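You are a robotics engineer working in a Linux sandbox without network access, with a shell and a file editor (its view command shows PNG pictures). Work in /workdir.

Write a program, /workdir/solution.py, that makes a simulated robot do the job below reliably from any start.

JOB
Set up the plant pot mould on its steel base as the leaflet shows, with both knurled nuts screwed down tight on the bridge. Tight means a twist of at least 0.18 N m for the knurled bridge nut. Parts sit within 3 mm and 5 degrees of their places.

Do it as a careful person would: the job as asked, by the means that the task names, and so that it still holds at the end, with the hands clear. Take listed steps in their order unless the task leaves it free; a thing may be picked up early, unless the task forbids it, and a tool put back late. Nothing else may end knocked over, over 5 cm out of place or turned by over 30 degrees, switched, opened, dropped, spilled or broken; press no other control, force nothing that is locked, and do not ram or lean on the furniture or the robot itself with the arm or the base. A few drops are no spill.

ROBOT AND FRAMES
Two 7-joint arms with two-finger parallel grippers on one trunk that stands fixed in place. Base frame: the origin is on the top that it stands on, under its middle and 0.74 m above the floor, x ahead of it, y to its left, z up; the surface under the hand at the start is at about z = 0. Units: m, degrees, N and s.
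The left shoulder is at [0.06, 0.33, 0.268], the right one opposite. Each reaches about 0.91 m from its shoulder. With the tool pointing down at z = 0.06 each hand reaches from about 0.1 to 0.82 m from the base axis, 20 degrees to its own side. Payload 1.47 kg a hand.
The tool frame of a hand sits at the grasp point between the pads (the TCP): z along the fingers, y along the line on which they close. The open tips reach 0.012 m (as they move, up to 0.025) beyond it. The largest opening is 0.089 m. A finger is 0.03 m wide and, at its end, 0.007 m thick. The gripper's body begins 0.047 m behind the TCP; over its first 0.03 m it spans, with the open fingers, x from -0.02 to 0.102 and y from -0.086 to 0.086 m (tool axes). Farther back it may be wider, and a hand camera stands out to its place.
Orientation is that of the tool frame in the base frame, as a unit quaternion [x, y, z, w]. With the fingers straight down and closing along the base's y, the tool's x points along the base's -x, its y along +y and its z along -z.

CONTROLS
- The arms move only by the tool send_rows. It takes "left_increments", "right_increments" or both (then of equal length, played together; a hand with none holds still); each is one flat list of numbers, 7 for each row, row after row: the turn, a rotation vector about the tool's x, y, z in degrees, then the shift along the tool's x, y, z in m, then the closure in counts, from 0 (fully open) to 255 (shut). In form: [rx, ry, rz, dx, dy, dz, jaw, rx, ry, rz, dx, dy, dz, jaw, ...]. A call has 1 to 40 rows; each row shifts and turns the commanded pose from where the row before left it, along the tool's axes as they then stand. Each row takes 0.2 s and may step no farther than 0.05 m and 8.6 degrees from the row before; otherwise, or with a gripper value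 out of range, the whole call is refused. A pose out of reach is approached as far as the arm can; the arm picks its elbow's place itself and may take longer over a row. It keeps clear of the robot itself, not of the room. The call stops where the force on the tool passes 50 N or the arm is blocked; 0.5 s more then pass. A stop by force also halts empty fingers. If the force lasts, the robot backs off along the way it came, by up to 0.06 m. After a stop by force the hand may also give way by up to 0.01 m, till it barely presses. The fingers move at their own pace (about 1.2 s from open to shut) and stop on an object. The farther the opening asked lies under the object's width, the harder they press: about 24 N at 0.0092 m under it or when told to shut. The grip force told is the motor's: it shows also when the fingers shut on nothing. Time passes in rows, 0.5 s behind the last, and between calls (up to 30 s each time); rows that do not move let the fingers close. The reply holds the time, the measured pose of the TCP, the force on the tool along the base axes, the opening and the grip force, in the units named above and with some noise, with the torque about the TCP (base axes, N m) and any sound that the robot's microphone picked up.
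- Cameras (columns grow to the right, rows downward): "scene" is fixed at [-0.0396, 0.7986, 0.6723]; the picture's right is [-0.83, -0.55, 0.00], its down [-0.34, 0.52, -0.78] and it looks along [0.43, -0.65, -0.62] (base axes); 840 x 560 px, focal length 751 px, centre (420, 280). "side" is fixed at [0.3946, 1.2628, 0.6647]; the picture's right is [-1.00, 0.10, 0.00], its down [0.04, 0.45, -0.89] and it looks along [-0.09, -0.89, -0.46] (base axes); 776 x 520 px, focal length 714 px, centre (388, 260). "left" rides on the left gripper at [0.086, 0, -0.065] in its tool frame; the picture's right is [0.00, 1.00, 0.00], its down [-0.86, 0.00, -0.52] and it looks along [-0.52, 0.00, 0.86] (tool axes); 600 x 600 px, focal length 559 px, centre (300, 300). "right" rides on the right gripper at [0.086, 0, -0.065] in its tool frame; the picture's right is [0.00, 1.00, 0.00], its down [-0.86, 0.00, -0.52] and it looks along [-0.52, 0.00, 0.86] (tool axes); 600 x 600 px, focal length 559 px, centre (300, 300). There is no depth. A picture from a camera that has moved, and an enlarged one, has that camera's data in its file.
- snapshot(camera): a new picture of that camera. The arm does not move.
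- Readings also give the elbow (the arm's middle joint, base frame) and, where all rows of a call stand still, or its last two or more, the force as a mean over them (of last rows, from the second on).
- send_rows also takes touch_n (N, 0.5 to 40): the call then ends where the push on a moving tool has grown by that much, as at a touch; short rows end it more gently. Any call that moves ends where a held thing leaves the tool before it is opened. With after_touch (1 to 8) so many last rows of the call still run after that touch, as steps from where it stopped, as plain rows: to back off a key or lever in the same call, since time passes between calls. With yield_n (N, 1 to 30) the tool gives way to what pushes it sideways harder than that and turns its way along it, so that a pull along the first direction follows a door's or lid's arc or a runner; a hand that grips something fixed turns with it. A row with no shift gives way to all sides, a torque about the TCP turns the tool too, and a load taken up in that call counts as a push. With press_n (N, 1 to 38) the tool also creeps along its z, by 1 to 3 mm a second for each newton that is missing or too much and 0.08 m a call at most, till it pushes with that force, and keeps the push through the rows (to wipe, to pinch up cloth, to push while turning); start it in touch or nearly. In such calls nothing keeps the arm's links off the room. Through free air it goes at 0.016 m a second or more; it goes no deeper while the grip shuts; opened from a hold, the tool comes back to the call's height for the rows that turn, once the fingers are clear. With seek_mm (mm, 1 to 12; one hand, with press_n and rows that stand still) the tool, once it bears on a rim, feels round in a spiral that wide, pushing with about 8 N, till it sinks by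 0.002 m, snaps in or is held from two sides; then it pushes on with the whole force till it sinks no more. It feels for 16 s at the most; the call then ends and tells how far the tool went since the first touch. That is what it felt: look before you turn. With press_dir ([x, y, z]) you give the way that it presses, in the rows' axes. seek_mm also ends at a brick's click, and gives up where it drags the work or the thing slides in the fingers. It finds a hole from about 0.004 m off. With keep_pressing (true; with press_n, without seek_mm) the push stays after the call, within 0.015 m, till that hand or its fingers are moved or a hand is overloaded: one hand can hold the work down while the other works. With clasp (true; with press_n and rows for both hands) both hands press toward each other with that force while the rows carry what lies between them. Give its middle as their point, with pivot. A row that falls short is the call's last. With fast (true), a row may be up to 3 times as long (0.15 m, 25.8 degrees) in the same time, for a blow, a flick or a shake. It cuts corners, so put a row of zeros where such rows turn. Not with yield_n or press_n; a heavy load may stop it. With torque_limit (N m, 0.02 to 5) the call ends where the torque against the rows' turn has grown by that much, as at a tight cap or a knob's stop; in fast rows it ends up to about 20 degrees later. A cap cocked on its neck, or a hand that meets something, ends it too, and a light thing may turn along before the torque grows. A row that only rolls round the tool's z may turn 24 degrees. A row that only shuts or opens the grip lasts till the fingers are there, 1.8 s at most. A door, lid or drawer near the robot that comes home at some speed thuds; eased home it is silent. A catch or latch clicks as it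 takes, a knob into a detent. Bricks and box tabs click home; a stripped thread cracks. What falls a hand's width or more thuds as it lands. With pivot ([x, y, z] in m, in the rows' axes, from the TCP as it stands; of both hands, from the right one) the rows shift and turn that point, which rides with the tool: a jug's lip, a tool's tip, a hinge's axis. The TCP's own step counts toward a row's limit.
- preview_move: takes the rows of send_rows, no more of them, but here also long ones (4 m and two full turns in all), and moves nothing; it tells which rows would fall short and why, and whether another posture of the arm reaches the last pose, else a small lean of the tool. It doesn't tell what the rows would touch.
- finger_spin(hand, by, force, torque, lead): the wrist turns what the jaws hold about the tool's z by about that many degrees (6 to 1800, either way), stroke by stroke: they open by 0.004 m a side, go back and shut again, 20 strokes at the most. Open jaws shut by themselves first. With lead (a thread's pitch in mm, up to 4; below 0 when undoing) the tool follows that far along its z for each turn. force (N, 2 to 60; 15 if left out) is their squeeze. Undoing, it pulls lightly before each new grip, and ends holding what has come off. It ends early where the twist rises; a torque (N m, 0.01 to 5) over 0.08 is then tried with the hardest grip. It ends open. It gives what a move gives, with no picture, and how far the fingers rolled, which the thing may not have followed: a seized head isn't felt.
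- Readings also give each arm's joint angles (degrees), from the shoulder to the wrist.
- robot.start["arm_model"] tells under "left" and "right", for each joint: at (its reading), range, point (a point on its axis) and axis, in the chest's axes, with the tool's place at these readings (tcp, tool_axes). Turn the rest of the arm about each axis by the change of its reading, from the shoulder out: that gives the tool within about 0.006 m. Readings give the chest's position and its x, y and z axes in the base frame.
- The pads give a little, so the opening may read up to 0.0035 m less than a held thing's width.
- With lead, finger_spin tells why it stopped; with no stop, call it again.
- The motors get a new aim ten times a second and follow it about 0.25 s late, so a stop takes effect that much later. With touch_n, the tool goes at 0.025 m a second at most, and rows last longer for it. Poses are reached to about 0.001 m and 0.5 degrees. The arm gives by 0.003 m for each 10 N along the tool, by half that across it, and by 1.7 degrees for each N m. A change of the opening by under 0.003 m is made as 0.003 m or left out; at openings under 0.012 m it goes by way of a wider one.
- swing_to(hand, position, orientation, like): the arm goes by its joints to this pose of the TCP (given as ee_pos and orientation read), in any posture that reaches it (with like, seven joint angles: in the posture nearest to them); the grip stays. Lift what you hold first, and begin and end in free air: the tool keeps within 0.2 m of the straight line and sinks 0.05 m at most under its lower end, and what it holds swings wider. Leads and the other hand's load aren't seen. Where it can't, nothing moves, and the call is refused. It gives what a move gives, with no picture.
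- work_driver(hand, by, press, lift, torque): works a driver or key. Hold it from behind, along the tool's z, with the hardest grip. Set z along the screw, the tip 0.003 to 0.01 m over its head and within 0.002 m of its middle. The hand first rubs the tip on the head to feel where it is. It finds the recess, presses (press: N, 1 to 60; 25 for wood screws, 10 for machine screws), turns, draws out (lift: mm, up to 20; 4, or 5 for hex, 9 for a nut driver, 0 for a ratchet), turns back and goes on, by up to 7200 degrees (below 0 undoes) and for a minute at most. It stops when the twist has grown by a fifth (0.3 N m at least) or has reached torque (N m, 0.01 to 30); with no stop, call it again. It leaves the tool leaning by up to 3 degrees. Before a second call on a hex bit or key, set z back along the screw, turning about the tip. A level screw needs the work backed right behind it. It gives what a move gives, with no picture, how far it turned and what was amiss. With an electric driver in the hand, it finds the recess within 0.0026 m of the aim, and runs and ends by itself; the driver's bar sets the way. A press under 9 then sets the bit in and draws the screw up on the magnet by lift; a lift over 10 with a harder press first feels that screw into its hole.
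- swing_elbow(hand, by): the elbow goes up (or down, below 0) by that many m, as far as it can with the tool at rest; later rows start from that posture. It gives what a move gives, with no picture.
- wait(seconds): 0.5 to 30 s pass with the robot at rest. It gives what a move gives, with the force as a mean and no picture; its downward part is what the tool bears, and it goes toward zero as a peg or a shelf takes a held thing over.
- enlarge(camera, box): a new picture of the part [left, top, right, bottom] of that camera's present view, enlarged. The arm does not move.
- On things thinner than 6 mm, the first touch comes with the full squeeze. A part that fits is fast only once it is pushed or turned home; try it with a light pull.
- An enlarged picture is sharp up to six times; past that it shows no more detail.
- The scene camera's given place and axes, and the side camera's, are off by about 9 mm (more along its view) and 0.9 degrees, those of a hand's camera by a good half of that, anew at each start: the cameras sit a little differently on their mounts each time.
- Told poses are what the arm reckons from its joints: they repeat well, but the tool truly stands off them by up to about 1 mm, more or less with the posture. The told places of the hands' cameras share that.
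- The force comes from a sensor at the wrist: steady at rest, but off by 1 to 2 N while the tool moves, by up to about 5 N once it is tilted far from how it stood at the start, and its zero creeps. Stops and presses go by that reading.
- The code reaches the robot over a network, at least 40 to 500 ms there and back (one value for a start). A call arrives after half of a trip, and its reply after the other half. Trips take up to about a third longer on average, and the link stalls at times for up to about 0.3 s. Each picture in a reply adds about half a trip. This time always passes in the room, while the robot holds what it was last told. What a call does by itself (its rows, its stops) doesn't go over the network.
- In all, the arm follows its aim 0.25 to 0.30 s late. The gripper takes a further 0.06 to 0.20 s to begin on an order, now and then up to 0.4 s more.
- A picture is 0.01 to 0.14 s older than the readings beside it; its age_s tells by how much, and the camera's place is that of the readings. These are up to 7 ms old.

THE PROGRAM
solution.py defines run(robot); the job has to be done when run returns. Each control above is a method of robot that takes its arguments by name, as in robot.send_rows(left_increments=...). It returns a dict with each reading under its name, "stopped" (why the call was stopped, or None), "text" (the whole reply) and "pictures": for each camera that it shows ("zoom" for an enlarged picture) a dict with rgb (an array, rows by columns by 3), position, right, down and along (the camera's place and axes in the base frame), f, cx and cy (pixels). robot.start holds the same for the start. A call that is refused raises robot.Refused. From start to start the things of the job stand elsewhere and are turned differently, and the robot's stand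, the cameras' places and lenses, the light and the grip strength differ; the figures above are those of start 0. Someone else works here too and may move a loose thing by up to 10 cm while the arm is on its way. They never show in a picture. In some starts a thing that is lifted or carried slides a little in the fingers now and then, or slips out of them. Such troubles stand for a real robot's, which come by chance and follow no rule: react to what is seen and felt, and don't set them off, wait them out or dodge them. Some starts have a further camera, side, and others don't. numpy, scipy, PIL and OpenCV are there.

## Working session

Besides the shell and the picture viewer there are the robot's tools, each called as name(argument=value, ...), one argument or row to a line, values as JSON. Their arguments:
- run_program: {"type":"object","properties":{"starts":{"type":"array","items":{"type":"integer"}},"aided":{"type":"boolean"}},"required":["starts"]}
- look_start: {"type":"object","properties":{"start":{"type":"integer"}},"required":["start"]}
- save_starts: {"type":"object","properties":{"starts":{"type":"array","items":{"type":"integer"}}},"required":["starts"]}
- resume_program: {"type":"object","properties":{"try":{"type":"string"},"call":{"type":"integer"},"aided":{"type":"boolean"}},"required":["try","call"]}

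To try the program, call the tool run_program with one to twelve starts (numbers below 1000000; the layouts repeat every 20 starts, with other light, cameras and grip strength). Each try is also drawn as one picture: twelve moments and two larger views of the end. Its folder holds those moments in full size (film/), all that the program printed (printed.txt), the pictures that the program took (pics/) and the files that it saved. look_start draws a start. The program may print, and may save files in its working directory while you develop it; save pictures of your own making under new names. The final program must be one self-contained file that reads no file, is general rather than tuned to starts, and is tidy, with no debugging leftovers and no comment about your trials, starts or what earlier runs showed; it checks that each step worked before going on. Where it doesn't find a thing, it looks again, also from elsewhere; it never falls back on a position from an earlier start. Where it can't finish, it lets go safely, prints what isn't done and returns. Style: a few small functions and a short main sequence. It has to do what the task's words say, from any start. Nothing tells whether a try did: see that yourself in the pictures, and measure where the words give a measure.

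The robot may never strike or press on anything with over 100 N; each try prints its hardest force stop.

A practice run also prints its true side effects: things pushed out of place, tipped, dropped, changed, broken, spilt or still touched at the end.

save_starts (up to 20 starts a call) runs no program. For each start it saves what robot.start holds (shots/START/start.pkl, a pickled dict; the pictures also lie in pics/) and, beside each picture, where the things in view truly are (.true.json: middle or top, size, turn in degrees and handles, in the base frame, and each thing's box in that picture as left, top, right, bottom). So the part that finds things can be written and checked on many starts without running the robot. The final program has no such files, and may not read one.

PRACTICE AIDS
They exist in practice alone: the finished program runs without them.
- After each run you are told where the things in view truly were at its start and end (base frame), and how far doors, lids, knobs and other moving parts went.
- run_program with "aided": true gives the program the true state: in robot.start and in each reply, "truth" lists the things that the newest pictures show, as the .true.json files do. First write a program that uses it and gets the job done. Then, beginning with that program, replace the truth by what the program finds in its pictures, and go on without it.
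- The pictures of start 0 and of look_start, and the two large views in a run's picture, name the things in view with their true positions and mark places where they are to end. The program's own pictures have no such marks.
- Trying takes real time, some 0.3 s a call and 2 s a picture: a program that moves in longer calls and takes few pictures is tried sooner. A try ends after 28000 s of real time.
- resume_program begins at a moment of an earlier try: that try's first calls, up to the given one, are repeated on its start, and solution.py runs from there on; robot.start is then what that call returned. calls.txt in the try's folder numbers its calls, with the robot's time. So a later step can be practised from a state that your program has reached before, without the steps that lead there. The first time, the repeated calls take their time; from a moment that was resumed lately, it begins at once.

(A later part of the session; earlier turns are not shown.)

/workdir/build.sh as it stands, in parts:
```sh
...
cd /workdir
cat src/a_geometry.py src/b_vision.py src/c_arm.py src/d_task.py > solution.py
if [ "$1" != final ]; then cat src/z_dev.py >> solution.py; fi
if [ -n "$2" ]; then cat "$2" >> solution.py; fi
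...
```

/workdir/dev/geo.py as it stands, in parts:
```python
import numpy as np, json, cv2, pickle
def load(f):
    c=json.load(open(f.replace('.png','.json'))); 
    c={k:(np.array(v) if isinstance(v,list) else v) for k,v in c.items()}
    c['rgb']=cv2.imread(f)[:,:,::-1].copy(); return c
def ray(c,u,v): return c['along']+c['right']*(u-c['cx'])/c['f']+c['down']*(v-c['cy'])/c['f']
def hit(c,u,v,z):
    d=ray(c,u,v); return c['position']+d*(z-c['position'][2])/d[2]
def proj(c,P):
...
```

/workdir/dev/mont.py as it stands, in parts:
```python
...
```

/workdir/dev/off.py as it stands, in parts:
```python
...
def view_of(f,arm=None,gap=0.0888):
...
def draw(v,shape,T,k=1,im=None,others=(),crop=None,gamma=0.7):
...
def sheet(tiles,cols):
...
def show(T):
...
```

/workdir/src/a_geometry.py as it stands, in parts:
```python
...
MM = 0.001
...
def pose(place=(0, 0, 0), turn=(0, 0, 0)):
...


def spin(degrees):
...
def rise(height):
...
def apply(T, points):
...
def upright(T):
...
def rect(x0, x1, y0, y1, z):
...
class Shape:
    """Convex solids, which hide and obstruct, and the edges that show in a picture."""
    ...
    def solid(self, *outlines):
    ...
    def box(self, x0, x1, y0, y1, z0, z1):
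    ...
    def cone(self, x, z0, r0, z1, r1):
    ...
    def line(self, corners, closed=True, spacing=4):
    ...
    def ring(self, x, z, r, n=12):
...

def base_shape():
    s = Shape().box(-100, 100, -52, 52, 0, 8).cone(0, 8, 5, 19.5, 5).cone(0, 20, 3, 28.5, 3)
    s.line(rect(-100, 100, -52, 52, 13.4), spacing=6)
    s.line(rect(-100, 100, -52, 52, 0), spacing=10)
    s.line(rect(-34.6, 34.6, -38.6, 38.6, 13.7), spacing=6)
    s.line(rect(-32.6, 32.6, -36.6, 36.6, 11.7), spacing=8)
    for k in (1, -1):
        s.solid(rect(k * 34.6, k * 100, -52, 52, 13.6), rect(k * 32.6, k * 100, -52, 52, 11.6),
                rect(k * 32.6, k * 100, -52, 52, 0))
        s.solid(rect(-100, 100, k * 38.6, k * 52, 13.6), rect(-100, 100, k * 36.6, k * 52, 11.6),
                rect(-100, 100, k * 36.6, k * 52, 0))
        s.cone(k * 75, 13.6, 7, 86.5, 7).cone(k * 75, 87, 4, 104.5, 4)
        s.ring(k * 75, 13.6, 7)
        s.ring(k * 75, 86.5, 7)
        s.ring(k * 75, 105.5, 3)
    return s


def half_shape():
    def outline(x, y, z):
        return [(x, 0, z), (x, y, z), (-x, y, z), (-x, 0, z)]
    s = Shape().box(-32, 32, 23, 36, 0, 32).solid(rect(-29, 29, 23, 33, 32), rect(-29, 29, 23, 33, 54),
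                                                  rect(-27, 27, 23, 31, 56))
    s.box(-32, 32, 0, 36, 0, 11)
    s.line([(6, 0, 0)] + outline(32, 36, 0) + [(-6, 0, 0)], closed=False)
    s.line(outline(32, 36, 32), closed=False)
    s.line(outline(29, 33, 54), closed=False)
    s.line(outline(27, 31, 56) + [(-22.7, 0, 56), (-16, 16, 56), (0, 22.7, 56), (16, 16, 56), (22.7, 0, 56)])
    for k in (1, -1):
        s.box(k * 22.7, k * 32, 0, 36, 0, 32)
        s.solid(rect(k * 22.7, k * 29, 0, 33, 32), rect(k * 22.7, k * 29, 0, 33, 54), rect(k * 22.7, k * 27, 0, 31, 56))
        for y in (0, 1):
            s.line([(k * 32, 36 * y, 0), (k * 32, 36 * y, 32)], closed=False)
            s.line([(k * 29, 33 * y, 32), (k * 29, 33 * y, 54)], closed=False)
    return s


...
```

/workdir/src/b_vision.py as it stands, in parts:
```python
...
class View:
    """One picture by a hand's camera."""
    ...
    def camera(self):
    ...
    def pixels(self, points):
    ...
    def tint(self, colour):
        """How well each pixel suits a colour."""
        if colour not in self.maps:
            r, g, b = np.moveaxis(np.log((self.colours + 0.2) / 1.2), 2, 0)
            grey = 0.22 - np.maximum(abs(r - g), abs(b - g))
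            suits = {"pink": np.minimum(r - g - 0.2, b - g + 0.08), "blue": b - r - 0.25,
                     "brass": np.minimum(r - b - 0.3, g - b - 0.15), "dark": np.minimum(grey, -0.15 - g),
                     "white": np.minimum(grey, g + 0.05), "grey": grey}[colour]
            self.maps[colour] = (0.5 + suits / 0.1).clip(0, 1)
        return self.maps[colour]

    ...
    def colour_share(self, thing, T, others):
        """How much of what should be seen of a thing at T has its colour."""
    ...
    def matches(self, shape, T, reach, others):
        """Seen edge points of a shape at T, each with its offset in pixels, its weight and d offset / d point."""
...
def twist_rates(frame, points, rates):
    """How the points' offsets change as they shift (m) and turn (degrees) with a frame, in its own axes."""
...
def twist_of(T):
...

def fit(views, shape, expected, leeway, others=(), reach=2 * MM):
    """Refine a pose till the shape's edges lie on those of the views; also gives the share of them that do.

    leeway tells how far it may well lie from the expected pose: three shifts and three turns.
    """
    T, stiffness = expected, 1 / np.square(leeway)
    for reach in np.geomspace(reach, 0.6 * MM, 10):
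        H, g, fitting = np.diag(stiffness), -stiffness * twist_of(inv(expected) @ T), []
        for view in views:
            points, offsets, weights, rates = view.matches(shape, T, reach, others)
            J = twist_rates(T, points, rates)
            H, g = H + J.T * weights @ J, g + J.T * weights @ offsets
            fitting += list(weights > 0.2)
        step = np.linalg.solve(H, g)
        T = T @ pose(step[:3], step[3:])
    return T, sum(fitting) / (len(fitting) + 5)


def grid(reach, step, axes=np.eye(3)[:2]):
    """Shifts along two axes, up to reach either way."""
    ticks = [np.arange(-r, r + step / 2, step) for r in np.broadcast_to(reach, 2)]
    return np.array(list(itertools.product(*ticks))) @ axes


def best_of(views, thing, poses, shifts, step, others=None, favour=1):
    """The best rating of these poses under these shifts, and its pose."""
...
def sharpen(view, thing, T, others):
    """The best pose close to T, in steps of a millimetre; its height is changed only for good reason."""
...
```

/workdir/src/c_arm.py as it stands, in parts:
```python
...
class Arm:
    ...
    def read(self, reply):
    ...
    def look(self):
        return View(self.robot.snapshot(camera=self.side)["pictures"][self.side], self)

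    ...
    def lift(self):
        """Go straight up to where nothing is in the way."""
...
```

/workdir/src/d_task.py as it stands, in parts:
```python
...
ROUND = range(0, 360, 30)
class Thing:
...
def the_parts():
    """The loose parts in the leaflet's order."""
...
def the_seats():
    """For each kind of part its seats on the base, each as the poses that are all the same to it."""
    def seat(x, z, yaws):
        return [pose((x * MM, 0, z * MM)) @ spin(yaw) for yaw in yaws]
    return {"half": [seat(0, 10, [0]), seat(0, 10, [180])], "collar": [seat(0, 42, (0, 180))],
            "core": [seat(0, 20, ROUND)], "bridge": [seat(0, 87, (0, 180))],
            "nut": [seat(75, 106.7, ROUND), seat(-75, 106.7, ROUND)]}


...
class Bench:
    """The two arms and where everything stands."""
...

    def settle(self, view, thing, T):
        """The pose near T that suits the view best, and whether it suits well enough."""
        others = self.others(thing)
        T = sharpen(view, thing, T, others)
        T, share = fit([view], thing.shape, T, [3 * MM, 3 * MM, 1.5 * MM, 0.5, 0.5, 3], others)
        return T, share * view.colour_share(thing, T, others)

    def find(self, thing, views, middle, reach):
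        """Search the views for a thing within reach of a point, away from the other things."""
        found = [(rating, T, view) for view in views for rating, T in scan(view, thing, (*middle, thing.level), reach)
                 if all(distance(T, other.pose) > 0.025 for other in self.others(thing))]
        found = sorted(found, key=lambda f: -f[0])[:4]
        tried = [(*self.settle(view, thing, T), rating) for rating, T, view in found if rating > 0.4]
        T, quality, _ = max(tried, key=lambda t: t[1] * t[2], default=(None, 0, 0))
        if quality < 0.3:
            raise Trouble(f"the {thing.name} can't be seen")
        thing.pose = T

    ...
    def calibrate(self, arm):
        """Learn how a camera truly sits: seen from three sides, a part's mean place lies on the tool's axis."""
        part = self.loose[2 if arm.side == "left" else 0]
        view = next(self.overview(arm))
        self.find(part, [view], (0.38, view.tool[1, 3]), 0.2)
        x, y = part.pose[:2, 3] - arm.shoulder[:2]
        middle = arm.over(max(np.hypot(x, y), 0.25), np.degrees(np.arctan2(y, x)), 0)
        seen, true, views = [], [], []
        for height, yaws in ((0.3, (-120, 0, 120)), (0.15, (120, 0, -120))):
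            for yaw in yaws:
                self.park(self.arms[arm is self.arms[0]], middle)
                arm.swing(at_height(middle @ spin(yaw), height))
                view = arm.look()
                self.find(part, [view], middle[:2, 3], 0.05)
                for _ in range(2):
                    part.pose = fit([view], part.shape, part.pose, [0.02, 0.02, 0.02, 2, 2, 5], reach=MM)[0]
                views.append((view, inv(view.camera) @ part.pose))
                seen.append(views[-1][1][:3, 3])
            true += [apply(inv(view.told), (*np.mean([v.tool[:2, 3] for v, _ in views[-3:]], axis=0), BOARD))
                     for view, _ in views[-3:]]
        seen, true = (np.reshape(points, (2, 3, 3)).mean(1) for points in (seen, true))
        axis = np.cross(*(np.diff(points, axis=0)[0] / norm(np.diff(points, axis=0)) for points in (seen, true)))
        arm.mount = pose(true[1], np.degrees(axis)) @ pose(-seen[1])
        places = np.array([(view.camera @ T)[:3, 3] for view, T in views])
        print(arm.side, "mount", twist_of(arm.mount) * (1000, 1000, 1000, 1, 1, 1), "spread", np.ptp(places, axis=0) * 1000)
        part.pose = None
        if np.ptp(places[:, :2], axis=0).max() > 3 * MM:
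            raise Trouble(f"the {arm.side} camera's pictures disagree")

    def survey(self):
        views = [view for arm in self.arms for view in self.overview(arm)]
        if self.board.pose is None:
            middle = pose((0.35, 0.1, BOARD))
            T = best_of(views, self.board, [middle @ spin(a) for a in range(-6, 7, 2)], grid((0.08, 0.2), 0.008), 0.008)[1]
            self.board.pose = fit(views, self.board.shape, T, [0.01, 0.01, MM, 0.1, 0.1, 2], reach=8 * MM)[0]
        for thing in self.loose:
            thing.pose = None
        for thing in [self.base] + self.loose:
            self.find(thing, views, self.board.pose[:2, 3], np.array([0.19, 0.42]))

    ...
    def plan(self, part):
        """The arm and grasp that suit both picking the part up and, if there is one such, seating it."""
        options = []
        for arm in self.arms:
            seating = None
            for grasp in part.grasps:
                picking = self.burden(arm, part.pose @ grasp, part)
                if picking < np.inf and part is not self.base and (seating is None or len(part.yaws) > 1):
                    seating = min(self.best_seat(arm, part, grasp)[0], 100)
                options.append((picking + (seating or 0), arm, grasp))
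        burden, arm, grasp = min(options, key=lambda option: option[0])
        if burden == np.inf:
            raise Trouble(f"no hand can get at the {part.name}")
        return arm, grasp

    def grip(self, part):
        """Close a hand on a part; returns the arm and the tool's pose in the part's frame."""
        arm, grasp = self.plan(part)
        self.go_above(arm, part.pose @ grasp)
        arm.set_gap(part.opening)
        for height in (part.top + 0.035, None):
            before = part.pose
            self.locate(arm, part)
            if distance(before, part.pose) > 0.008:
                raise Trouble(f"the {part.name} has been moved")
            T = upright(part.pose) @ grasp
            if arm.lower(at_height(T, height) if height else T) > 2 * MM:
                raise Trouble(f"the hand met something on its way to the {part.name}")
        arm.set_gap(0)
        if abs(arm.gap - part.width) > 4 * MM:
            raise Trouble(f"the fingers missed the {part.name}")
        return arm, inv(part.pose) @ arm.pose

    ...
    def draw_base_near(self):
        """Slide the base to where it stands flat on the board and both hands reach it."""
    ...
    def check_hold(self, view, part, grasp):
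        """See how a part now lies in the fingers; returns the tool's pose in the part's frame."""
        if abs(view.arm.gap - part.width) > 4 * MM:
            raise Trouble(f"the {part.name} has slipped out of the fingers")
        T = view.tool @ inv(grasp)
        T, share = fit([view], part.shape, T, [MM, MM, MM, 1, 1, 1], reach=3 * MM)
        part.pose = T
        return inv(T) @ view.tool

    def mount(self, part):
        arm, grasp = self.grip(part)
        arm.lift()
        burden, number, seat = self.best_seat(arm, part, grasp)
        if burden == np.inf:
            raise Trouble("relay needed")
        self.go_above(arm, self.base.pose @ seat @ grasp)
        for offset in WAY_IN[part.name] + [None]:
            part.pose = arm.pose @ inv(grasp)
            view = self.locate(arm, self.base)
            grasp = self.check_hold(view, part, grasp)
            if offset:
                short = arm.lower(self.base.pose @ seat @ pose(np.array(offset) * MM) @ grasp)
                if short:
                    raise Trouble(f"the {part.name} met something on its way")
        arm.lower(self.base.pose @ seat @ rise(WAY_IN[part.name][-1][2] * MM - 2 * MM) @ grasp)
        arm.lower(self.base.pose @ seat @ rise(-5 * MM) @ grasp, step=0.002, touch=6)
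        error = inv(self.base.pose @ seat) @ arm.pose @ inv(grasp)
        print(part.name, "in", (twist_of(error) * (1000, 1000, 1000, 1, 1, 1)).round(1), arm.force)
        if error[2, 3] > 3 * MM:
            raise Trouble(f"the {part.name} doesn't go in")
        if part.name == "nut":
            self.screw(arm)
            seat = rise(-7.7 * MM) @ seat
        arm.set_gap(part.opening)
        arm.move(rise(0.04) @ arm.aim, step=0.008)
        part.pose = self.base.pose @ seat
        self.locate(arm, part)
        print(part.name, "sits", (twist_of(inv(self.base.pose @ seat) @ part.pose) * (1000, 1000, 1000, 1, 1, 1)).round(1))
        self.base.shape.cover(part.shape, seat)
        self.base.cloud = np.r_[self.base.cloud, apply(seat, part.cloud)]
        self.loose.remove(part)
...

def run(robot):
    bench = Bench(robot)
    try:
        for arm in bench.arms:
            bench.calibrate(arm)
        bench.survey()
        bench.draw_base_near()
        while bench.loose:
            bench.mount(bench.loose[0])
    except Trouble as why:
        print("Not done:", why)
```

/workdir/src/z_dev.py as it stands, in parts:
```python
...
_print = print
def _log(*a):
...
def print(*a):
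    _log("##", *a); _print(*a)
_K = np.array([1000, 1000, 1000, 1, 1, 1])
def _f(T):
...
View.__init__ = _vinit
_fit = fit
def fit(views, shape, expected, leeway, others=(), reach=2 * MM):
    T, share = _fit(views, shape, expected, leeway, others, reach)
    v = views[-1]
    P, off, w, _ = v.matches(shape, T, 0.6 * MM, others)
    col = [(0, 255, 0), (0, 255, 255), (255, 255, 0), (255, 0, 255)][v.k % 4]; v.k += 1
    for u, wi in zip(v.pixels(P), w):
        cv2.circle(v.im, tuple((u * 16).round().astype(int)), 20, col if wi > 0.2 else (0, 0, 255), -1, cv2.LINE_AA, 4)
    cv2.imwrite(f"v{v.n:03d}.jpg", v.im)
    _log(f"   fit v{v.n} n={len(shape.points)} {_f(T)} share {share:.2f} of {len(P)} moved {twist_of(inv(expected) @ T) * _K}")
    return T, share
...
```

```bash
cd /workdir; tail -14 runs/010_start0/log.txt | cut -c1-190; echo; sed -n '/view 19 /,$p' runs/010_start3/log.txt | cut -c1-175; python3 dev/mont.py 4 480 $(ls runs/010_start3/v*.jpg | tail -12)
```

```text
[77s 90r]    fit v17 n=80 [433.9 -73.2   8.6] yaw 0.0 tilt [0.04 0.02] share 0.73 of 74 moved [ 0.27 -0.46 -0.42  0.04  0.02  0.  ]
[77s 90r]    fit v17 n=80 [433.9 -73.2   8.6] yaw 0.0 tilt [0.04 0.02] share 0.73 of 74 moved [ 0.27 -0.46 -0.42  0.04  0.02  0.  ]
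[77s 91r]    fit v17 n=80 [ 404.4 -203.     9.2] yaw 0.0 tilt [0.05 0.09] share 0.53 of 73 moved [0.76 0.07 0.16 0.05 0.09 0.  ]
[104s 102r]   right at [ 430.7 -328.7  330.4] yaw 179.9 tilt [-0.11  0.11] F [ 0.3  0.5 -0.7] gap 88.8 J7 0 
[107s 105r]   left at [275.7 -74.2 269.6] yaw 164.8 tilt [-0.21  0.14] F [-0.3  0.4  0. ] gap 88.8 J7 46 
[109s 106r]   left at [275.7 -73.2 269.8] yaw 164.8 tilt [-0.23  0.03] F [-0.1  0.1 -0.4] gap 72.0 J7 46 
[109s 107r] view 19 left tool [275.7 -73.2 269.8] yaw 164.8 tilt [-0.23  0.03] gap 72.0
[109s 107r]    fit v19 n=216 [296.3 -78.   12.3] yaw 75.7 tilt [-0.27  0.04] share 0.44 of 139 moved [ 0.19 -0.04  0.05 -0.13 -0.01  0.91]
[117s 112r]   left at [276.2 -72.6 100.5] yaw 165.7 tilt [0.03 0.23] F [-0.2  0.  -0.1] gap 72.0 J7 48 
[117s 112r] view 20 left tool [276.2 -72.6 100.5] yaw 165.7 tilt [0.03 0.23] gap 72.0
[117s 113r]    fit v20 n=216 [299.9 -78.6   9.2] yaw 74.3 tilt [-0.29 -0.03] share 0.16 of 124 moved [-0.18  0.37 -0.06 -0.07  0.   -1.38]
[117s 113r]    fit v20 n=216 [218.1 -60.3   9.1] yaw 74.1 tilt [-0.    0.08] share 0.77 of 95 moved [ 0.14 -0.74  0.1   0.08  0.02 -0.88]
[117s 113r]    fit v20 n=216 [199.9 -35.9  17.4] yaw 164.0 tilt [-0.03  0.12] share 0.17 of 82 moved [ 0.39 -0.19 -0.56  0.06 -0.11 -0.98]
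[117s 113r] ## Not done: the half has been moved

[105s 104r] view 19 left tool [282.7 305.9 269.6] yaw -159.9 tilt [0.03 0.47] gap 71.8
[105s 104r]    fit v19 n=216 [263.9 299.7  10. ] yaw -69.9 tilt [-0.22  0.13] share 0.83 of 159 moved [ 0.8  -0.17 -1.2   0.18 -0.41  0.22]
[112s 109r]   left at [282.3 306.6  99.4] yaw -159.9 tilt [-0.11 -0.02] F [ 0.5 -0.4 -0.1] gap 71.8 J7 26 
[112s 109r] view 20 left tool [282.3 306.6  99.4] yaw -159.9 tilt [-0.11 -0.02] gap 71.8
[112s 110r]    fit v20 n=216 [263.  299.8   9.1] yaw -69.9 tilt [-0.28  0.29] share 0.65 of 145 moved [-0.05  0.19 -0.92 -0.17 -0.   -0.06]
[115s 111r]   left at [282.  306.7  65.4] yaw -159.9 tilt [-0.11 -0.02] F [ 0.6 -0.4  0. ] gap 71.8 J7 26 
[117s 113r]   left at [281.7 306.7  65.1] yaw -159.9 tilt [-0.11 -0.02] F [ 0.3 -0.1  0. ] gap 58.1 J7 26 
[120s 117r]   left at [281.1 306.9 268.8] yaw -159.9 tilt [-0.11 -0.02] F [ 0.1 -0.1 -1.3] gap 58.1 J7 26 
[122s 119r]   left at [264.3  83.3 269.6] yaw 115.4 tilt [-0.63 -0.14] F [ 0.4 -0.2 -1.5] gap 58.1 J7 -15 
[122s 120r] view 21 left tool [264.3  83.3 269.6] yaw 115.4 tilt [-0.63 -0.14] gap 58.1
[122s 120r]    fit v21 n=316 [256.1 101.8  10.1] yaw 25.5 tilt [-0.14 -0.1 ] share 0.85 of 388 moved [-0.06 -0.16  0.6   0.18 -0.11  0.07]
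[122s 120r]    fit v21 n=216 [256.2 102.1 213.5] yaw -154.5 tilt [-0.23 -0.13] share 0.62 of 113 moved [-0.89 -1.16  0.14 -0.02  0.21  0.22]
[128s 126r]   left at [265.5  80.1 139.9] yaw 115.6 tilt [-0.63 -0.14] F [ 0.4 -0.4 -1.3] gap 58.1 J7 -15 
[128s 127r] view 22 left tool [265.5  80.1 139.9] yaw 115.6 tilt [-0.63 -0.14] gap 58.1
[128s 127r]    fit v22 n=316 [255.8 102.   10.4] yaw 25.5 tilt [ 0.12 -0.04] share 0.88 of 235 moved [-0.21  0.33  0.27  0.25 -0.05 -0.  ]
[128s 127r]    fit v22 n=216 [257.7  98.9  83.6] yaw -154.4 tilt [-0.07 -0.3 ] share 0.62 of 113 moved [-0.25  0.11 -0.16 -0.06  0.23 -0.1 ]
[131s 132r]   left at [264.9  81.   85.1] yaw 115.7 tilt [-0.53 -0.21] F [ 0.3 -0.3 -1.4] gap 58.1 J7 -15 
[131s 132r] view 23 left tool [264.9  81.   85.1] yaw 115.7 tilt [-0.53 -0.21] gap 58.1
[131s 132r]    fit v23 n=316 [255.7 102.2  11.1] yaw 25.4 tilt [ 0.41 -0.05] share 0.68 of 106 moved [ 0.04  0.25  0.73  0.26 -0.14 -0.11]
[131s 133r]    fit v23 n=216 [257.1  99.9  28.7] yaw -154.5 tilt [-0.06 -0.33] share 0.64 of 113 moved [-0.05 -0.02 -0.1   0.06 -0.06 -0.25]
[132s 134r]   left at [263.5  83.4  83.3] yaw 115.6 tilt [-0.1   0.06] F [ 0.4 -0.6 -1.4] gap 58.1 J7 -15 
[134s 136r]   left at [263.8  83.2  75.3] yaw 115.7 tilt [-0.1   0.06] F [ 0.4 -0.1 -0.2] gap 58.1 J7 -15 ["stopped in row 6 (left hand): the force on the tool changed by as m
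[134s 136r] ## half in [-0.2 -0.3 -2.   0.  -0.   0.1] [ 0.4 -0.1 -0.2]
[136s 137r]   left at [263.8  83.2  75.2] yaw 115.6 tilt [-0.1   0.06] F [ 0.3 -0.3 -0.6] gap 72.6 J7 -15 
[138s 138r]   left at [263.3  83.2 115.6] yaw 115.7 tilt [-0.1   0.06] F [ 0.6 -0.2 -0.6] gap 72.6 J7 -15 
[138s 139r] view 24 left tool [263.3  83.2 115.6] yaw 115.7 tilt [-0.1   0.06] gap 72.6
[138s 139r]    fit v24 n=216 [255.9 101.8  19.6] yaw -154.4 tilt [ 0.38 -0.23] share 0.51 of 130 moved [-0.48 -0.51 -1.48  0.11  0.14  0.22]
[138s 139r] ## half sits [-0.1  0.4 -1.5  0.1  0.1  0.2]
[140s 141r]   left at [263.6  83.5 270.2] yaw 115.7 tilt [-0.1   0.06] F [ 0.2 -0.2 -0.3] gap 72.6 J7 -16 
[142s 142r]   left at [279.1 -75.8 269.7] yaw 164.9 tilt [ 0.11 -0.02] F [ 0.4 -0.2 -0.1] gap 72.6 J7 46 
[143s 142r]   left at [279.2 -75.4 269.7] yaw 164.9 tilt [0. 0.] F [ 0.4 -0.2 -0.2] gap 72.6 J7 46 
[143s 143r] view 25 left tool [279.2 -75.4 269.7] yaw 164.9 tilt [0. 0.] gap 72.6
[143s 143r]    fit v25 n=216 [297.7 -79.2  10. ] yaw 75.1 tilt [-0.28  0.08] share 0.72 of 139 moved [-0.15  0.47 -1.88  0.03  0.03  0.04]
[151s 147r]   left at [278.8 -73.6  99.7] yaw 164.9 tilt [ 0.11 -0.02] F [ 0.6 -0.2 -0.5] gap 72.6 J7 47 
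[151s 148r] view 26 left tool [278.8 -73.6  99.7] yaw 164.9 tilt [ 0.11 -0.02] gap 72.6
[151s 148r]    fit v26 n=216 [297.2 -78.8   8.9] yaw 75.1 tilt [-0.19 -0.2 ] share 0.89 of 124 moved [ 0.31  0.54 -1.07 -0.25 -0.16 -0.01]
[154s 150r]   left at [278.4 -73.2  64.9] yaw 164.9 tilt [ 0.11 -0.02] F [ 0.4 -0.2 -0.4] gap 72.6 J7 48 
[156s 153r]   left at [278.2 -73.5  66.2] yaw 164.8 tilt [0. 0.] F [ 0.2 -0.2  0. ] gap 58.1 J7 48 
[158s 156r]   left at [278.4 -73.8 269.9] yaw 164.8 tilt [0. 0.] F [ 0.4 -0.5 -1.7] gap 58.1 J7 46 
[160s 158r]   left at [247.6 119.7 270. ] yaw 115.2 tilt [ 0.76 -0.08] F [ 0.5 -0.3 -1.5] gap 58.1 J7 -17 
[160s 159r] view 27 left tool [247.6 119.7 270. ] yaw 115.2 tilt [ 0.76 -0.08] gap 58.1
[160s 159r]    fit v27 n=316 [256.2 101.8  10. ] yaw 25.5 tilt [-0.05 -0.  ] share 0.74 of 296 moved [ 0.24 -0.62 -1.05 -0.4   0.24  0.1 ]
[160s 160r]    fit v27 n=216 [256.4 103.9 212.8] yaw 25.2 tilt [ 0.79 -0.17] share 0.85 of 92 moved [ 1.04  1.07  0.29  0.22 -0.23 -0.17]
[167s 166r]   left at [245.6 122.8 140.8] yaw 115.2 tilt [-0.25  0.03] F [ 0.3  0.1 -1.2] gap 58.1 J7 -18 
[167s 167r] view 28 left tool [245.6 122.8 140.8] yaw 115.2 tilt [-0.25  0.03] gap 58.1
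[167s 167r]    fit v28 n=316 [255.9 102.   10.2] yaw 25.5 tilt [ 0.08 -0.06] share 0.82 of 143 moved [-0.18  0.33  0.19  0.09 -0.1  -0.01]
[167s 167r]    fit v28 n=216 [254.5 106.   84.2] yaw 25.3 tilt [-0.23 -0.09] share 0.88 of 92 moved [ 0.13 -0.1   0.39 -0.01 -0.02  0.04]
[170s 171r]   left at [245.1 121.4  84.6] yaw 115.2 tilt [-0.25  0.03] F [ 0.2 -0.2 -1.3] gap 58.1 J7 -17 
[170s 172r] view 29 left tool [245.1 121.4  84.6] yaw 115.2 tilt [-0.25  0.03] gap 58.1
[170s 172r]    fit v29 n=316 [256.1 101.9  11.3] yaw 25.5 tilt [-0.5  -0.37] share 0.87 of 40 moved [ 0.15 -0.22  1.08 -0.66 -0.04  0.02]
[170s 172r]    fit v29 n=216 [254.5 104.3  27.8] yaw 25.3 tilt [-0.42 -0.21] share 0.56 of 92 moved [ 0.34 -0.41 -0.27 -0.22 -0.02 -0.01]
[172s 174r]   left at [246.3 119.   84.2] yaw 115.2 tilt [-0.25  0.03] F [ 0.5 -0.1 -1.3] gap 58.1 J7 -17 
[174s 176r]   left at [246.7 118.6  76. ] yaw 115.2 tilt [-0.1   0.06] F [0.1 0.2 0.1] gap 58.1 J7 -17 ["stopped in row 6 (left hand): the force on the tool changed by as much
[174s 176r] ## half in [-0.1 -0.2 -2.2  0.3  0.1 -0.2] [0.1 0.2 0.1]
[175s 178r]   left at [246.7 118.6  76. ] yaw 115.2 tilt [-0.1   0.06] F [ 0.4 -0.3 -0.3] gap 72.6 J7 -17 
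[176s 179r]   left at [246.7 118.6 116.2] yaw 115.2 tilt [-0.16 -0.04] F [ 0.4 -0.3 -0.2] gap 72.6 J7 -17 
[176s 179r] view 30 left tool [246.7 118.6 116.2] yaw 115.2 tilt [-0.16 -0.04] gap 72.6
[176s 180r]    fit v30 n=216 [257.4  99.8  21.5] yaw 25.3 tilt [-0.49 -0.31] share 0.65 of 80 moved [ 0.22 -0.26  0.21  0.03  0.05 -0.18]
[176s 180r] ## half sits [ 0.3 -2.5  0.2  0.   0.1 -0.2]
[179s 181r]   left at [246.2 119.1 270.4] yaw 115.2 tilt [-0.38 -0.17] F [ 0.3 -0.1 -0.3] gap 72.6 J7 -18 
[181s 182r]   left at [410.4 427.8 270.4] yaw -152.7 tilt [-0.28 -0.3 ] F [ 0.4 -0.3 -0.5] gap 72.6 J7 12 
[182s 183r]   left at [410.1 426.6 270.5] yaw -152.6 tilt [-0.11 -0.03] F [ 0.5 -0.3 -0.5] gap 88.5 J7 12 
[182s 184r] view 31 left tool [410.1 426.6 270.5] yaw -152.6 tilt [-0.11 -0.03] gap 88.5
[182s 184r]    fit v31 n=404 [410.4 426.7   8.2] yaw 27.4 tilt [-0.13  0.16] share 0.69 of 300 moved [0.74 0.01 3.13 0.11 0.27 0.03]
[192s 189r]   left at [410.2 426.7  58.8] yaw -152.6 tilt [-0.11 -0.03] F [ 0.2 -0.1 -0.5] gap 88.5 J7 12 
[192s 190r] view 32 left tool [410.2 426.7  58.8] yaw -152.6 tilt [-0.11 -0.03] gap 88.5
[192s 190r]    fit v32 n=404 [410.4 427.    8.8] yaw 27.4 tilt [ 0.01 -0.47] share 0.67 of 298 moved [ 0.96 -0.22  0.64 -0.16 -0.63 -0.05]
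[194s 192r]   left at [410.3 426.8  25.8] yaw -152.6 tilt [-0.11 -0.03] F [ 0.3 -0.2 -0.3] gap 88.5 J7 12 
[196s 194r]   left at [410.2 426.9  26.2] yaw -152.6 tilt [-0.11 -0.03] F [ 0.4 -0.2 -0.1] gap 82.1 J7 12 
[200s 197r]   left at [410.2 427.  269.2] yaw -152.6 tilt [-0.08 -0.14] F [ 0.1 -0.1 -1. ] gap 82.1 J7 12 
[202s 198r]   left at [255.6 101.9 269.6] yaw -154.2 tilt [-0.47  0.01] F [ 0.2 -0.2 -1. ] gap 82.1 J7 74 
[202s 199r] view 33 left tool [255.6 101.9 269.6] yaw -154.2 tilt [-0.47  0.01] gap 82.1
[202s 199r]    fit v33 n=316 [256.3 101.5  10.1] yaw 25.5 tilt [-0.49 -0.56] share 0.89 of 84 moved [-0.91  0.1  -1.18 -0.07 -0.17 -0.01]
[202s 199r]    fit v33 n=404 [255.8 102.1 252.6] yaw 26.0 tilt [-0.12 -0.43] share 0.65 of 196 moved [ 0.16  0.2   0.32  0.22 -0.1   0.24]
[210s 205r]   left at [255.1 102.9 100.3] yaw -154.7 tilt [-0.81 -0.06] F [ 0.2 -0.4 -1. ] gap 82.1 J7 72 
[210s 206r] view 34 left tool [255.1 102.9 100.3] yaw -154.7 tilt [-0.81 -0.06] gap 82.1
[210s 206r]    fit v34 n=316 [254.9 101.8   9.9] yaw 25.6 tilt [-0.48 -0.19] share 0.64 of 118 moved [-0.25  0.37 -0.26  0.17  0.33  0.08]
[210s 208r] ## Not done: the base can't be seen
```

View /workdir/dev/a.png

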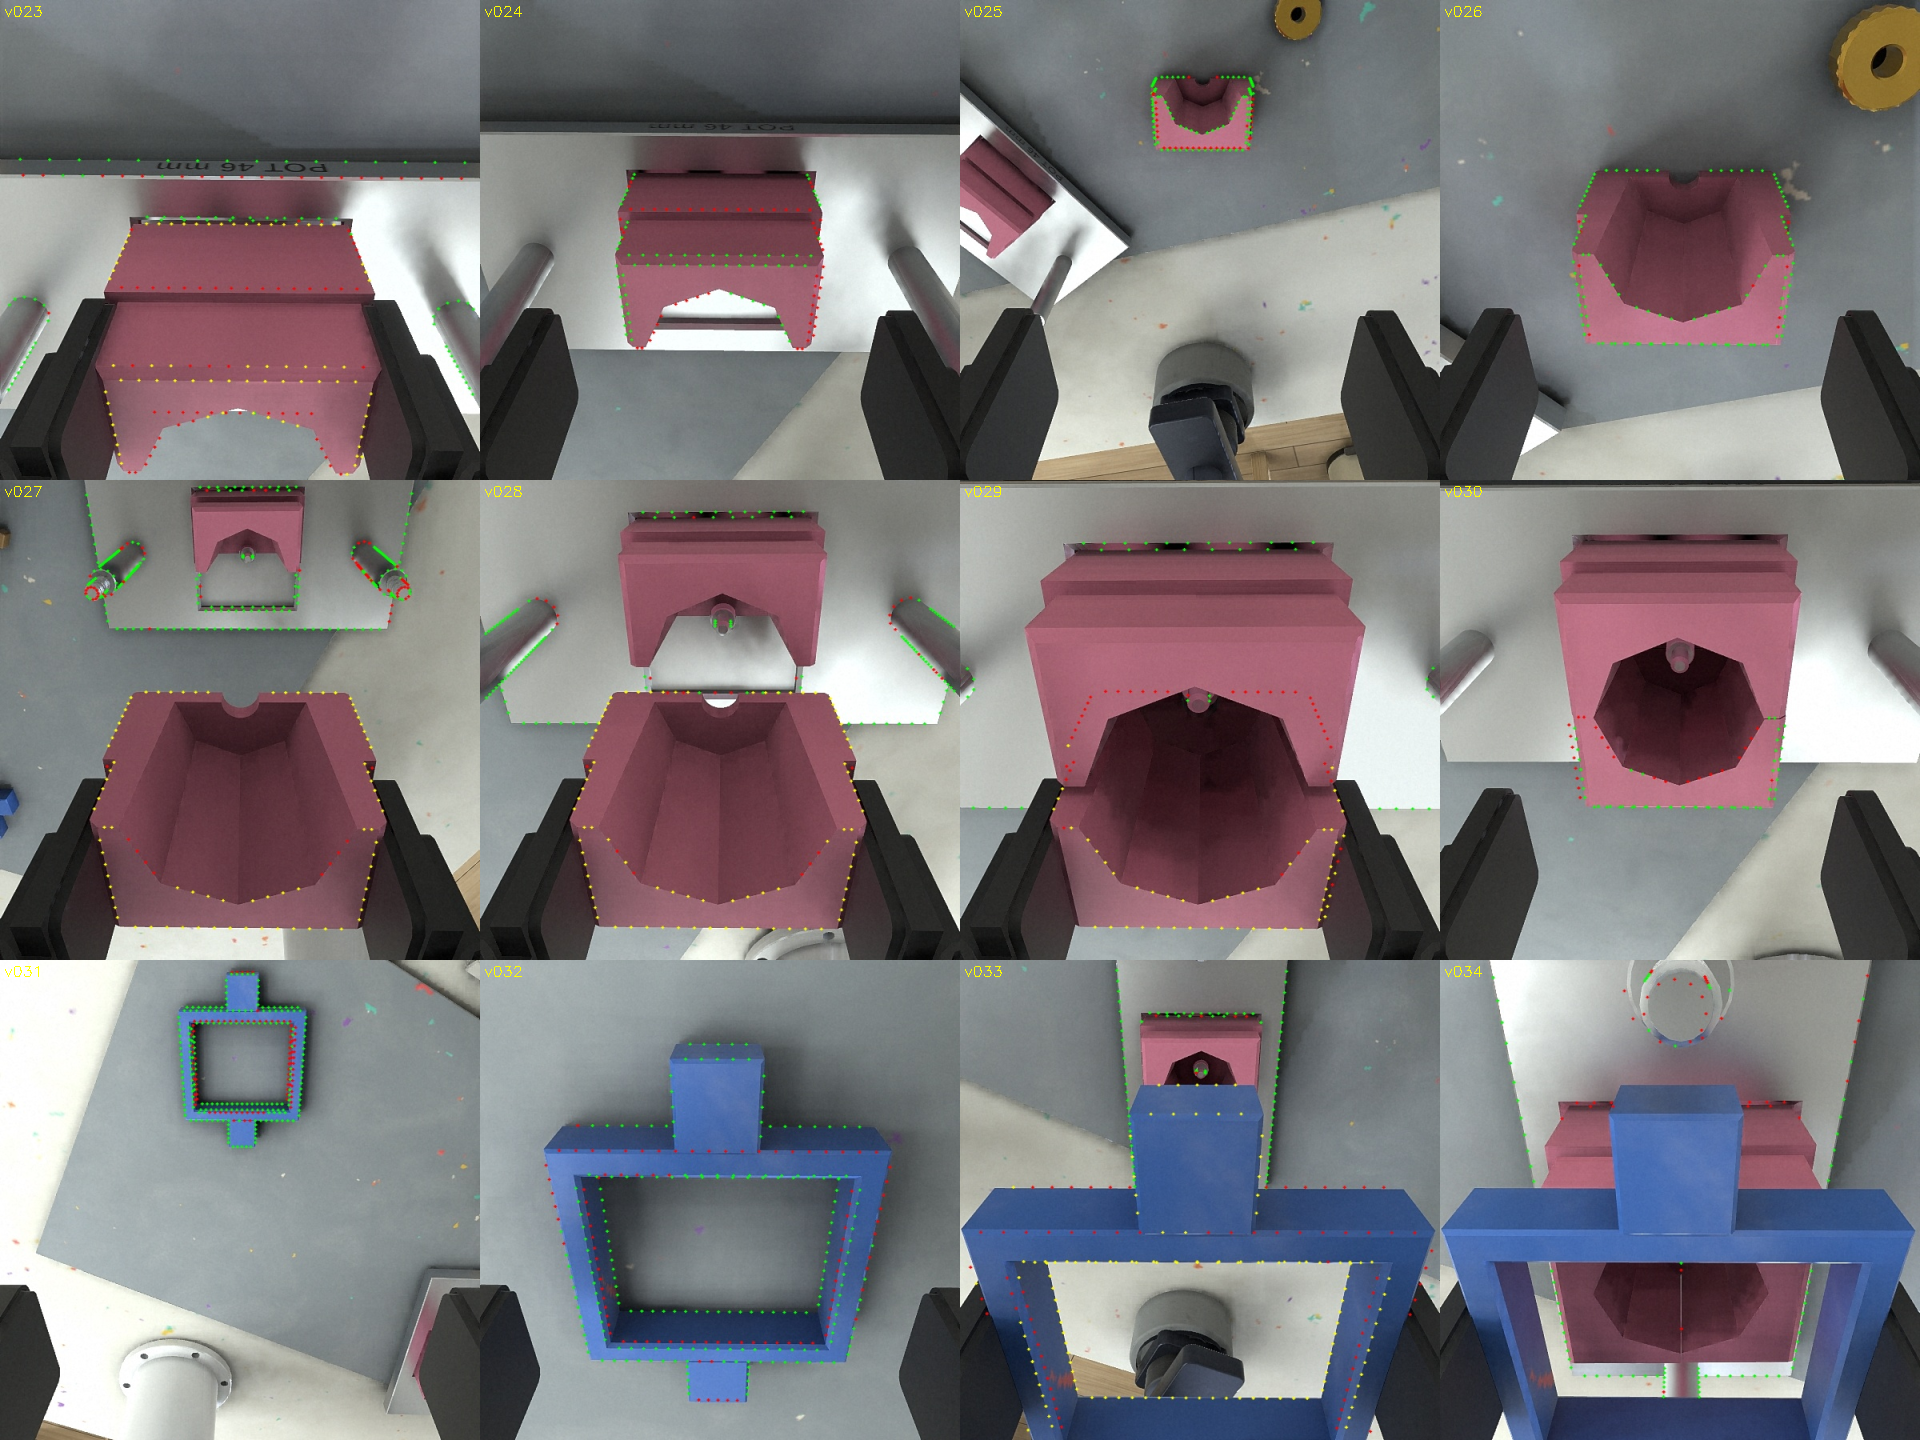

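```bash
cd /workdir/dev && cat > t5.py <<'E'
from off import *
v=view_of('/workdir/runs/010_start0/v019.pkl'); th=the_parts()[0]
T0=pose((.2955,-.079,.009))@spin(74.7)
S=sharpen(v,th,T0,[]); print(show(S))
tiles=[]
for T in (S,T0@pose((0,0,0))):
    F,q=fit([v],th.shape,T,[3*MM,3*MM,1.5*MM,.5,.5,3]); print(show(F),q); tiles.append(draw(v,th.shape,F,6,crop=900))
ray=apply(T0,th.body.mean(0))-v.camera[:3,3]
for z in range(-9,10,3):
    r,T=best_of([v],th,[T0],grid(6*MM,MM)+ray/ray[2]*z*MM,MM,[]); print(z,r,show(T),fit([v],th.shape,T,[3*MM,3*MM,1.5*MM,.5,.5,3])[1])
sheet(tiles,2)
E
python3 t5.py; grep "v1[78] n=216" ../runs/010_start0/log.txt
```

```text
[296.4 -78.2  12. ] yaw 74.7 tilt [0. 0.]
[296.3 -78.   10.4] yaw 75.0 tilt [0.   0.42] 0.6293706293706294
[296.1 -77.9   9.4] yaw 75.0 tilt [0.07 0.25] 0.5734265734265734
-9 0.5741921 [292.9 -77.3  -0. ] yaw 74.7 tilt [0. 0.] 0.23076923076923078
-6 0.65121454 [293.8 -77.6   3. ] yaw 74.7 tilt [0. 0.] 0.5174825174825175
-3 0.72198015 [294.6 -77.8   6. ] yaw 74.7 tilt [0. 0.] 0.6153846153846154
0 0.7516525 [295.5 -78.    9. ] yaw 74.7 tilt [0. 0.] 0.5734265734265734
3 0.7702859 [296.4 -78.2  12. ] yaw 74.7 tilt [0. 0.] 0.6293706293706294
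6 0.72868806 [297.2 -78.4  15. ] yaw 74.7 tilt [0. 0.] 0.44755244755244755
9 0.72475564 [298.1 -78.7  18. ] yaw 74.7 tilt [0. 0.] 0.43356643356643354
[77s 82r]    fit v17 n=216 [295.2 -78.8   9.8] yaw 74.5 tilt [0.09 0.1 ] share 0.76 of 141 moved [ 0.02 -0.55  0.82  0.12 -0.06  2.01]
[77s 82r]    fit v18 n=216 [294.4 -78.9   9.2] yaw 74.8 tilt [-0.24  0.17] share 0.84 of 153 moved [-0.27  0.21  0.22  0.1   0.28 -0.21]
[77s 84r]    fit v17 n=216 [239.9 -63.8   3. ] yaw -104.0 tilt [-0.06  0.03] share 0.28 of 75 moved [ 1.32  0.33  0.03 -0.01 -0.07  1.01]
```

View /workdir/dev/a.png

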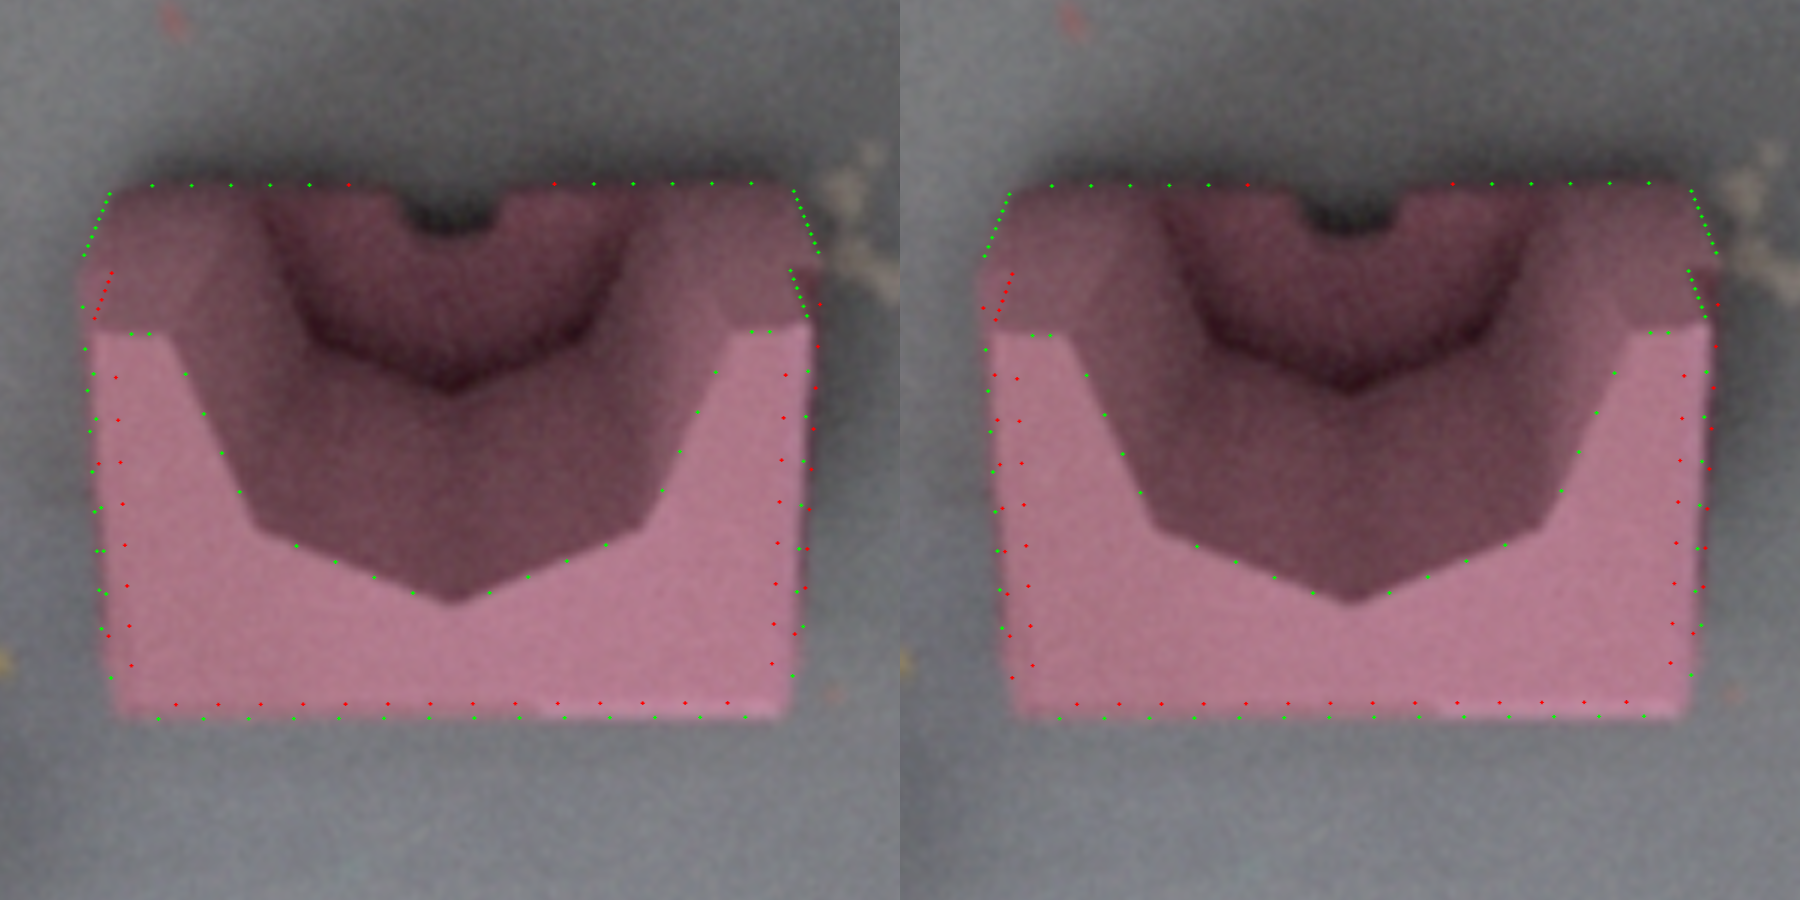

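```bash
cd /workdir && python3 - <<'E'
s=open('src/a_geometry.py').read()
s=s.replace("    s.line(outline(27, 31, 56) + [(-22.7, 0, 56), (-16, 16, 56), (0, 22.7, 56), (16, 16, 56), (22.7, 0, 56)])\n",
"    s.line([(x, y, 56) for x, y in ((-27, 0), (-22.7, 0), (-16, 16), (0, 22.7), (16, 16), (22.7, 0), (27, 0))], closed=False)\n")
a=s.index('def base_shape'); b=s.index('def half_shape')
s=s[:a]+'''def base_shape():
    s = Shape().box(-100, 100, -52, 52, 0, 10).cone(0, 10, 5, 20, 5).cone(0, 20.5, 3, 29, 3)
    s.line(rect(-100, 100, -52, 52, 13.9), spacing=6)
    s.line(rect(-100, 100, -52, 52, 0.3), spacing=10)
    s.line(rect(-34.6, 34.6, -38.6, 38.6, 14), spacing=6)
    s.line(rect(-32.6, 32.6, -36.6, 36.6, 12), spacing=8)
    for k in (1, -1):
        s.solid(rect(k * 34.6, k * 100, -52, 52, 14), rect(k * 32.6, k * 100, -52, 52, 12),
                rect(k * 32.6, k * 100, -52, 52, 0))
        s.solid(rect(-100, 100, k * 38.6, k * 52, 14), rect(-100, 100, k * 36.6, k * 52, 12),
                rect(-100, 100, k * 36.6, k * 52, 0))
        s.cone(k * 75, 14, 7, 87.3, 7).cone(k * 75, 88, 4, 106.5, 4)
        s.ring(k * 75, 14, 7)
        s.ring(k * 75, 87.3, 7)
        s.ring(k * 75, 108, 3)
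    return s


'''+s[b:]
open('src/a_geometry.py','w').write(s)

s=open('src/b_vision.py').read()
a=s.index('def fit('); b=s.index('def grid')
s=s[:a]+'''def fit(views, shape, expected, leeway, others=(), reach=2 * MM, pivot=np.eye(4)):
    """Refine a pose till the shape's edges lie on those of the views; also gives the share of them that do.

    leeway is how far it may well lie from the expected pose: three shifts (mm) and three turns of the pivot.
    """
    frame, stiffness = expected @ pivot, 1 / np.square(np.multiply(leeway, (MM, MM, MM, 1, 1, 1)))
    for reach in np.geomspace(reach, MM, 10):
        H, g, fitting = np.diag(stiffness), -stiffness * twist_of(inv(expected @ pivot) @ frame), []
        for view in views:
            points, offsets, weights, rates = view.matches(shape, frame @ inv(pivot), reach, others)
            fitting += list(weights > 0.2)
            J = twist_rates(frame, points, rates)
            weights = weights / (2 + 0.3 * norm(rates * MM, axis=1) ** 2)      # neighbours share their errors
            H, g = H + J.T * weights @ J, g + J.T * weights @ offsets
        step = np.linalg.solve(H, g)
        frame = frame @ pose(step[:3], step[3:])
    return frame @ inv(pivot), sum(fitting) / (len(fitting) + 5)


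'''+s[b:]
s=s.replace('''            grey = 0.22 - np.maximum(abs(r - g), abs(b - g))
''','''            grey = 0.22 - np.maximum(abs(r - g), abs(b - g))
''').replace('"white": np.minimum(grey, g + 0.05), "grey": grey}','"white": np.minimum(grey, g + 0.05), "any": np.ones_like(g)}')
open('src/b_vision.py','w').write(s)

s=open('src/c_arm.py').read()
s=s.replace('View(self.robot.snapshot(camera=self.side)["pictures"][self.side], self)','View(self.read(self.robot.snapshot(camera=self.side))["pictures"][self.side], self)')
open('src/c_arm.py','w').write(s)

s=open('src/d_task.py').read()
s=s.replace('"grey"','"any"')
a=s.index('    def settle('); b=s.index('    def find(')
s=s[:a]+'''    def settle(self, view, thing, T):
        """The pose near T that suits the view best, and how well."""
        others = self.others(thing)
        still = fit([view], thing.shape, upright(T), [0.4, 0.4, 0.4, 0.1, 0.1, 0.3], others)
        moved = fit([view], thing.shape, sharpen(view, thing, T, others), [3, 3, 2, 1, 1, 3], others)
        T, share = still if still[1] > moved[1] - 0.05 else moved
        return T, share * view.colour_share(thing, T, others)

'''+s[b:]
s=s.replace('part = self.loose[2 if arm.side == "left" else 0]','part = self.loose[0]')
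s=s.replace('self.find(part, [view], (0.38, view.tool[1, 3]), 0.2)','self.find(part, [view], (0.33, view.tool[1, 3]), 0.24)')
s=s.replace("[0.02, 0.02, 0.02, 2, 2, 5], reach=MM)","[20, 20, 20, 1, 1, 5])")
s=s.replace("[0.01, 0.01, MM, 0.1, 0.1, 2]","[10, 10, 1, 0.1, 0.1, 2]")
s=s.replace("return arm, inv(part.pose) @ arm.pose","return arm, grasp")
s=s.replace('''        T, share = fit([view], part.shape, T, [MM, MM, MM, 1, 1, 1], reach=3 * MM)
        part.pose = T
''','''        T, share = fit([view], part.shape, T, [2, 1, 2, 0.3, 3, 0.3], [self.base], 3 * MM, grasp)
        part.pose = T
        print("   hold", part.name, (twist_of(inv(view.tool) @ T @ self.nominal) * (1000, 1000, 1000, 1, 1, 1)).round(2), round(share, 2))
''')
s=s.replace('''        arm, grasp = self.grip(part)
        arm.lift()
''','''        arm, grasp = self.grip(part)
        self.nominal = grasp
        arm.lift()
''')
s=s.replace('''"core": [seat(0, 20, ROUND)], "bridge": [seat(0, 87, (0, 180))]''','''"core": [seat(0, 20, ROUND)], "bridge": [seat(0, 88, (0, 180))]''')
s=s.replace("106.7","107").replace("rise(-7.7 * MM)","rise(-7 * MM)")
s=s.replace("if error[2, 3] > 3 * MM:","if error[2, 3] > 4 * MM:")
a=s.index('def run(')
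s=s[:a]+'''def run(robot):
    bench = Bench(robot)
    try:
        for arm in bench.arms:
            bench.calibrate(arm)
        bench.survey()
        bench.draw_base_near()
        while bench.loose:
            try:
                bench.mount(bench.loose[0])
            except Trouble as why:
                if "moved" not in str(why):
                    raise
                print(why)
                bench.survey()
    except Trouble as why:
        print("Not done:", why)
'''
open('src/d_task.py','w').write(s)
s=open('src/z_dev.py').read()
s=s.replace('''def fit(views, shape, expected, leeway, others=(), reach=2 * MM):
    T, share = _fit(views, shape, expected, leeway, others, reach)''','''def fit(views, shape, expected, leeway, others=(), reach=2 * MM, pivot=np.eye(4)):
    T, share = _fit(views, shape, expected, leeway, others, reach, pivot)
    _FITS.append(dict(view=views[-1].n, n=len(shape.points), expected=expected, T=T, share=share, leeway=leeway, others=[(o.name, o.pose) for o in others], mount=views[-1].arm.mount))
    _pk.dump(_FITS, open("fits.pkl", "wb"))''').replace("_fit = fit\n","_fit = fit\n_FITS = []\n").replace("0.6 * MM","MM")
s=s.replace('''    for u, wi in zip(v.pixels(P), w):''','''    for u, wi in zip(v.pixels(P), w) if share > 0.3 else ():''')
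s=s.replace('''    _log("##", *a); _print(*a)''','''    _log("##", *a)
    if not str(a[0]).startswith(" "): _print(*a)''')
open('src/z_dev.py','w').write(s)
E
sed -i 's/0.6\*MM/MM/' dev/off.py; ./build.sh
```

```text
912 solution.py
```

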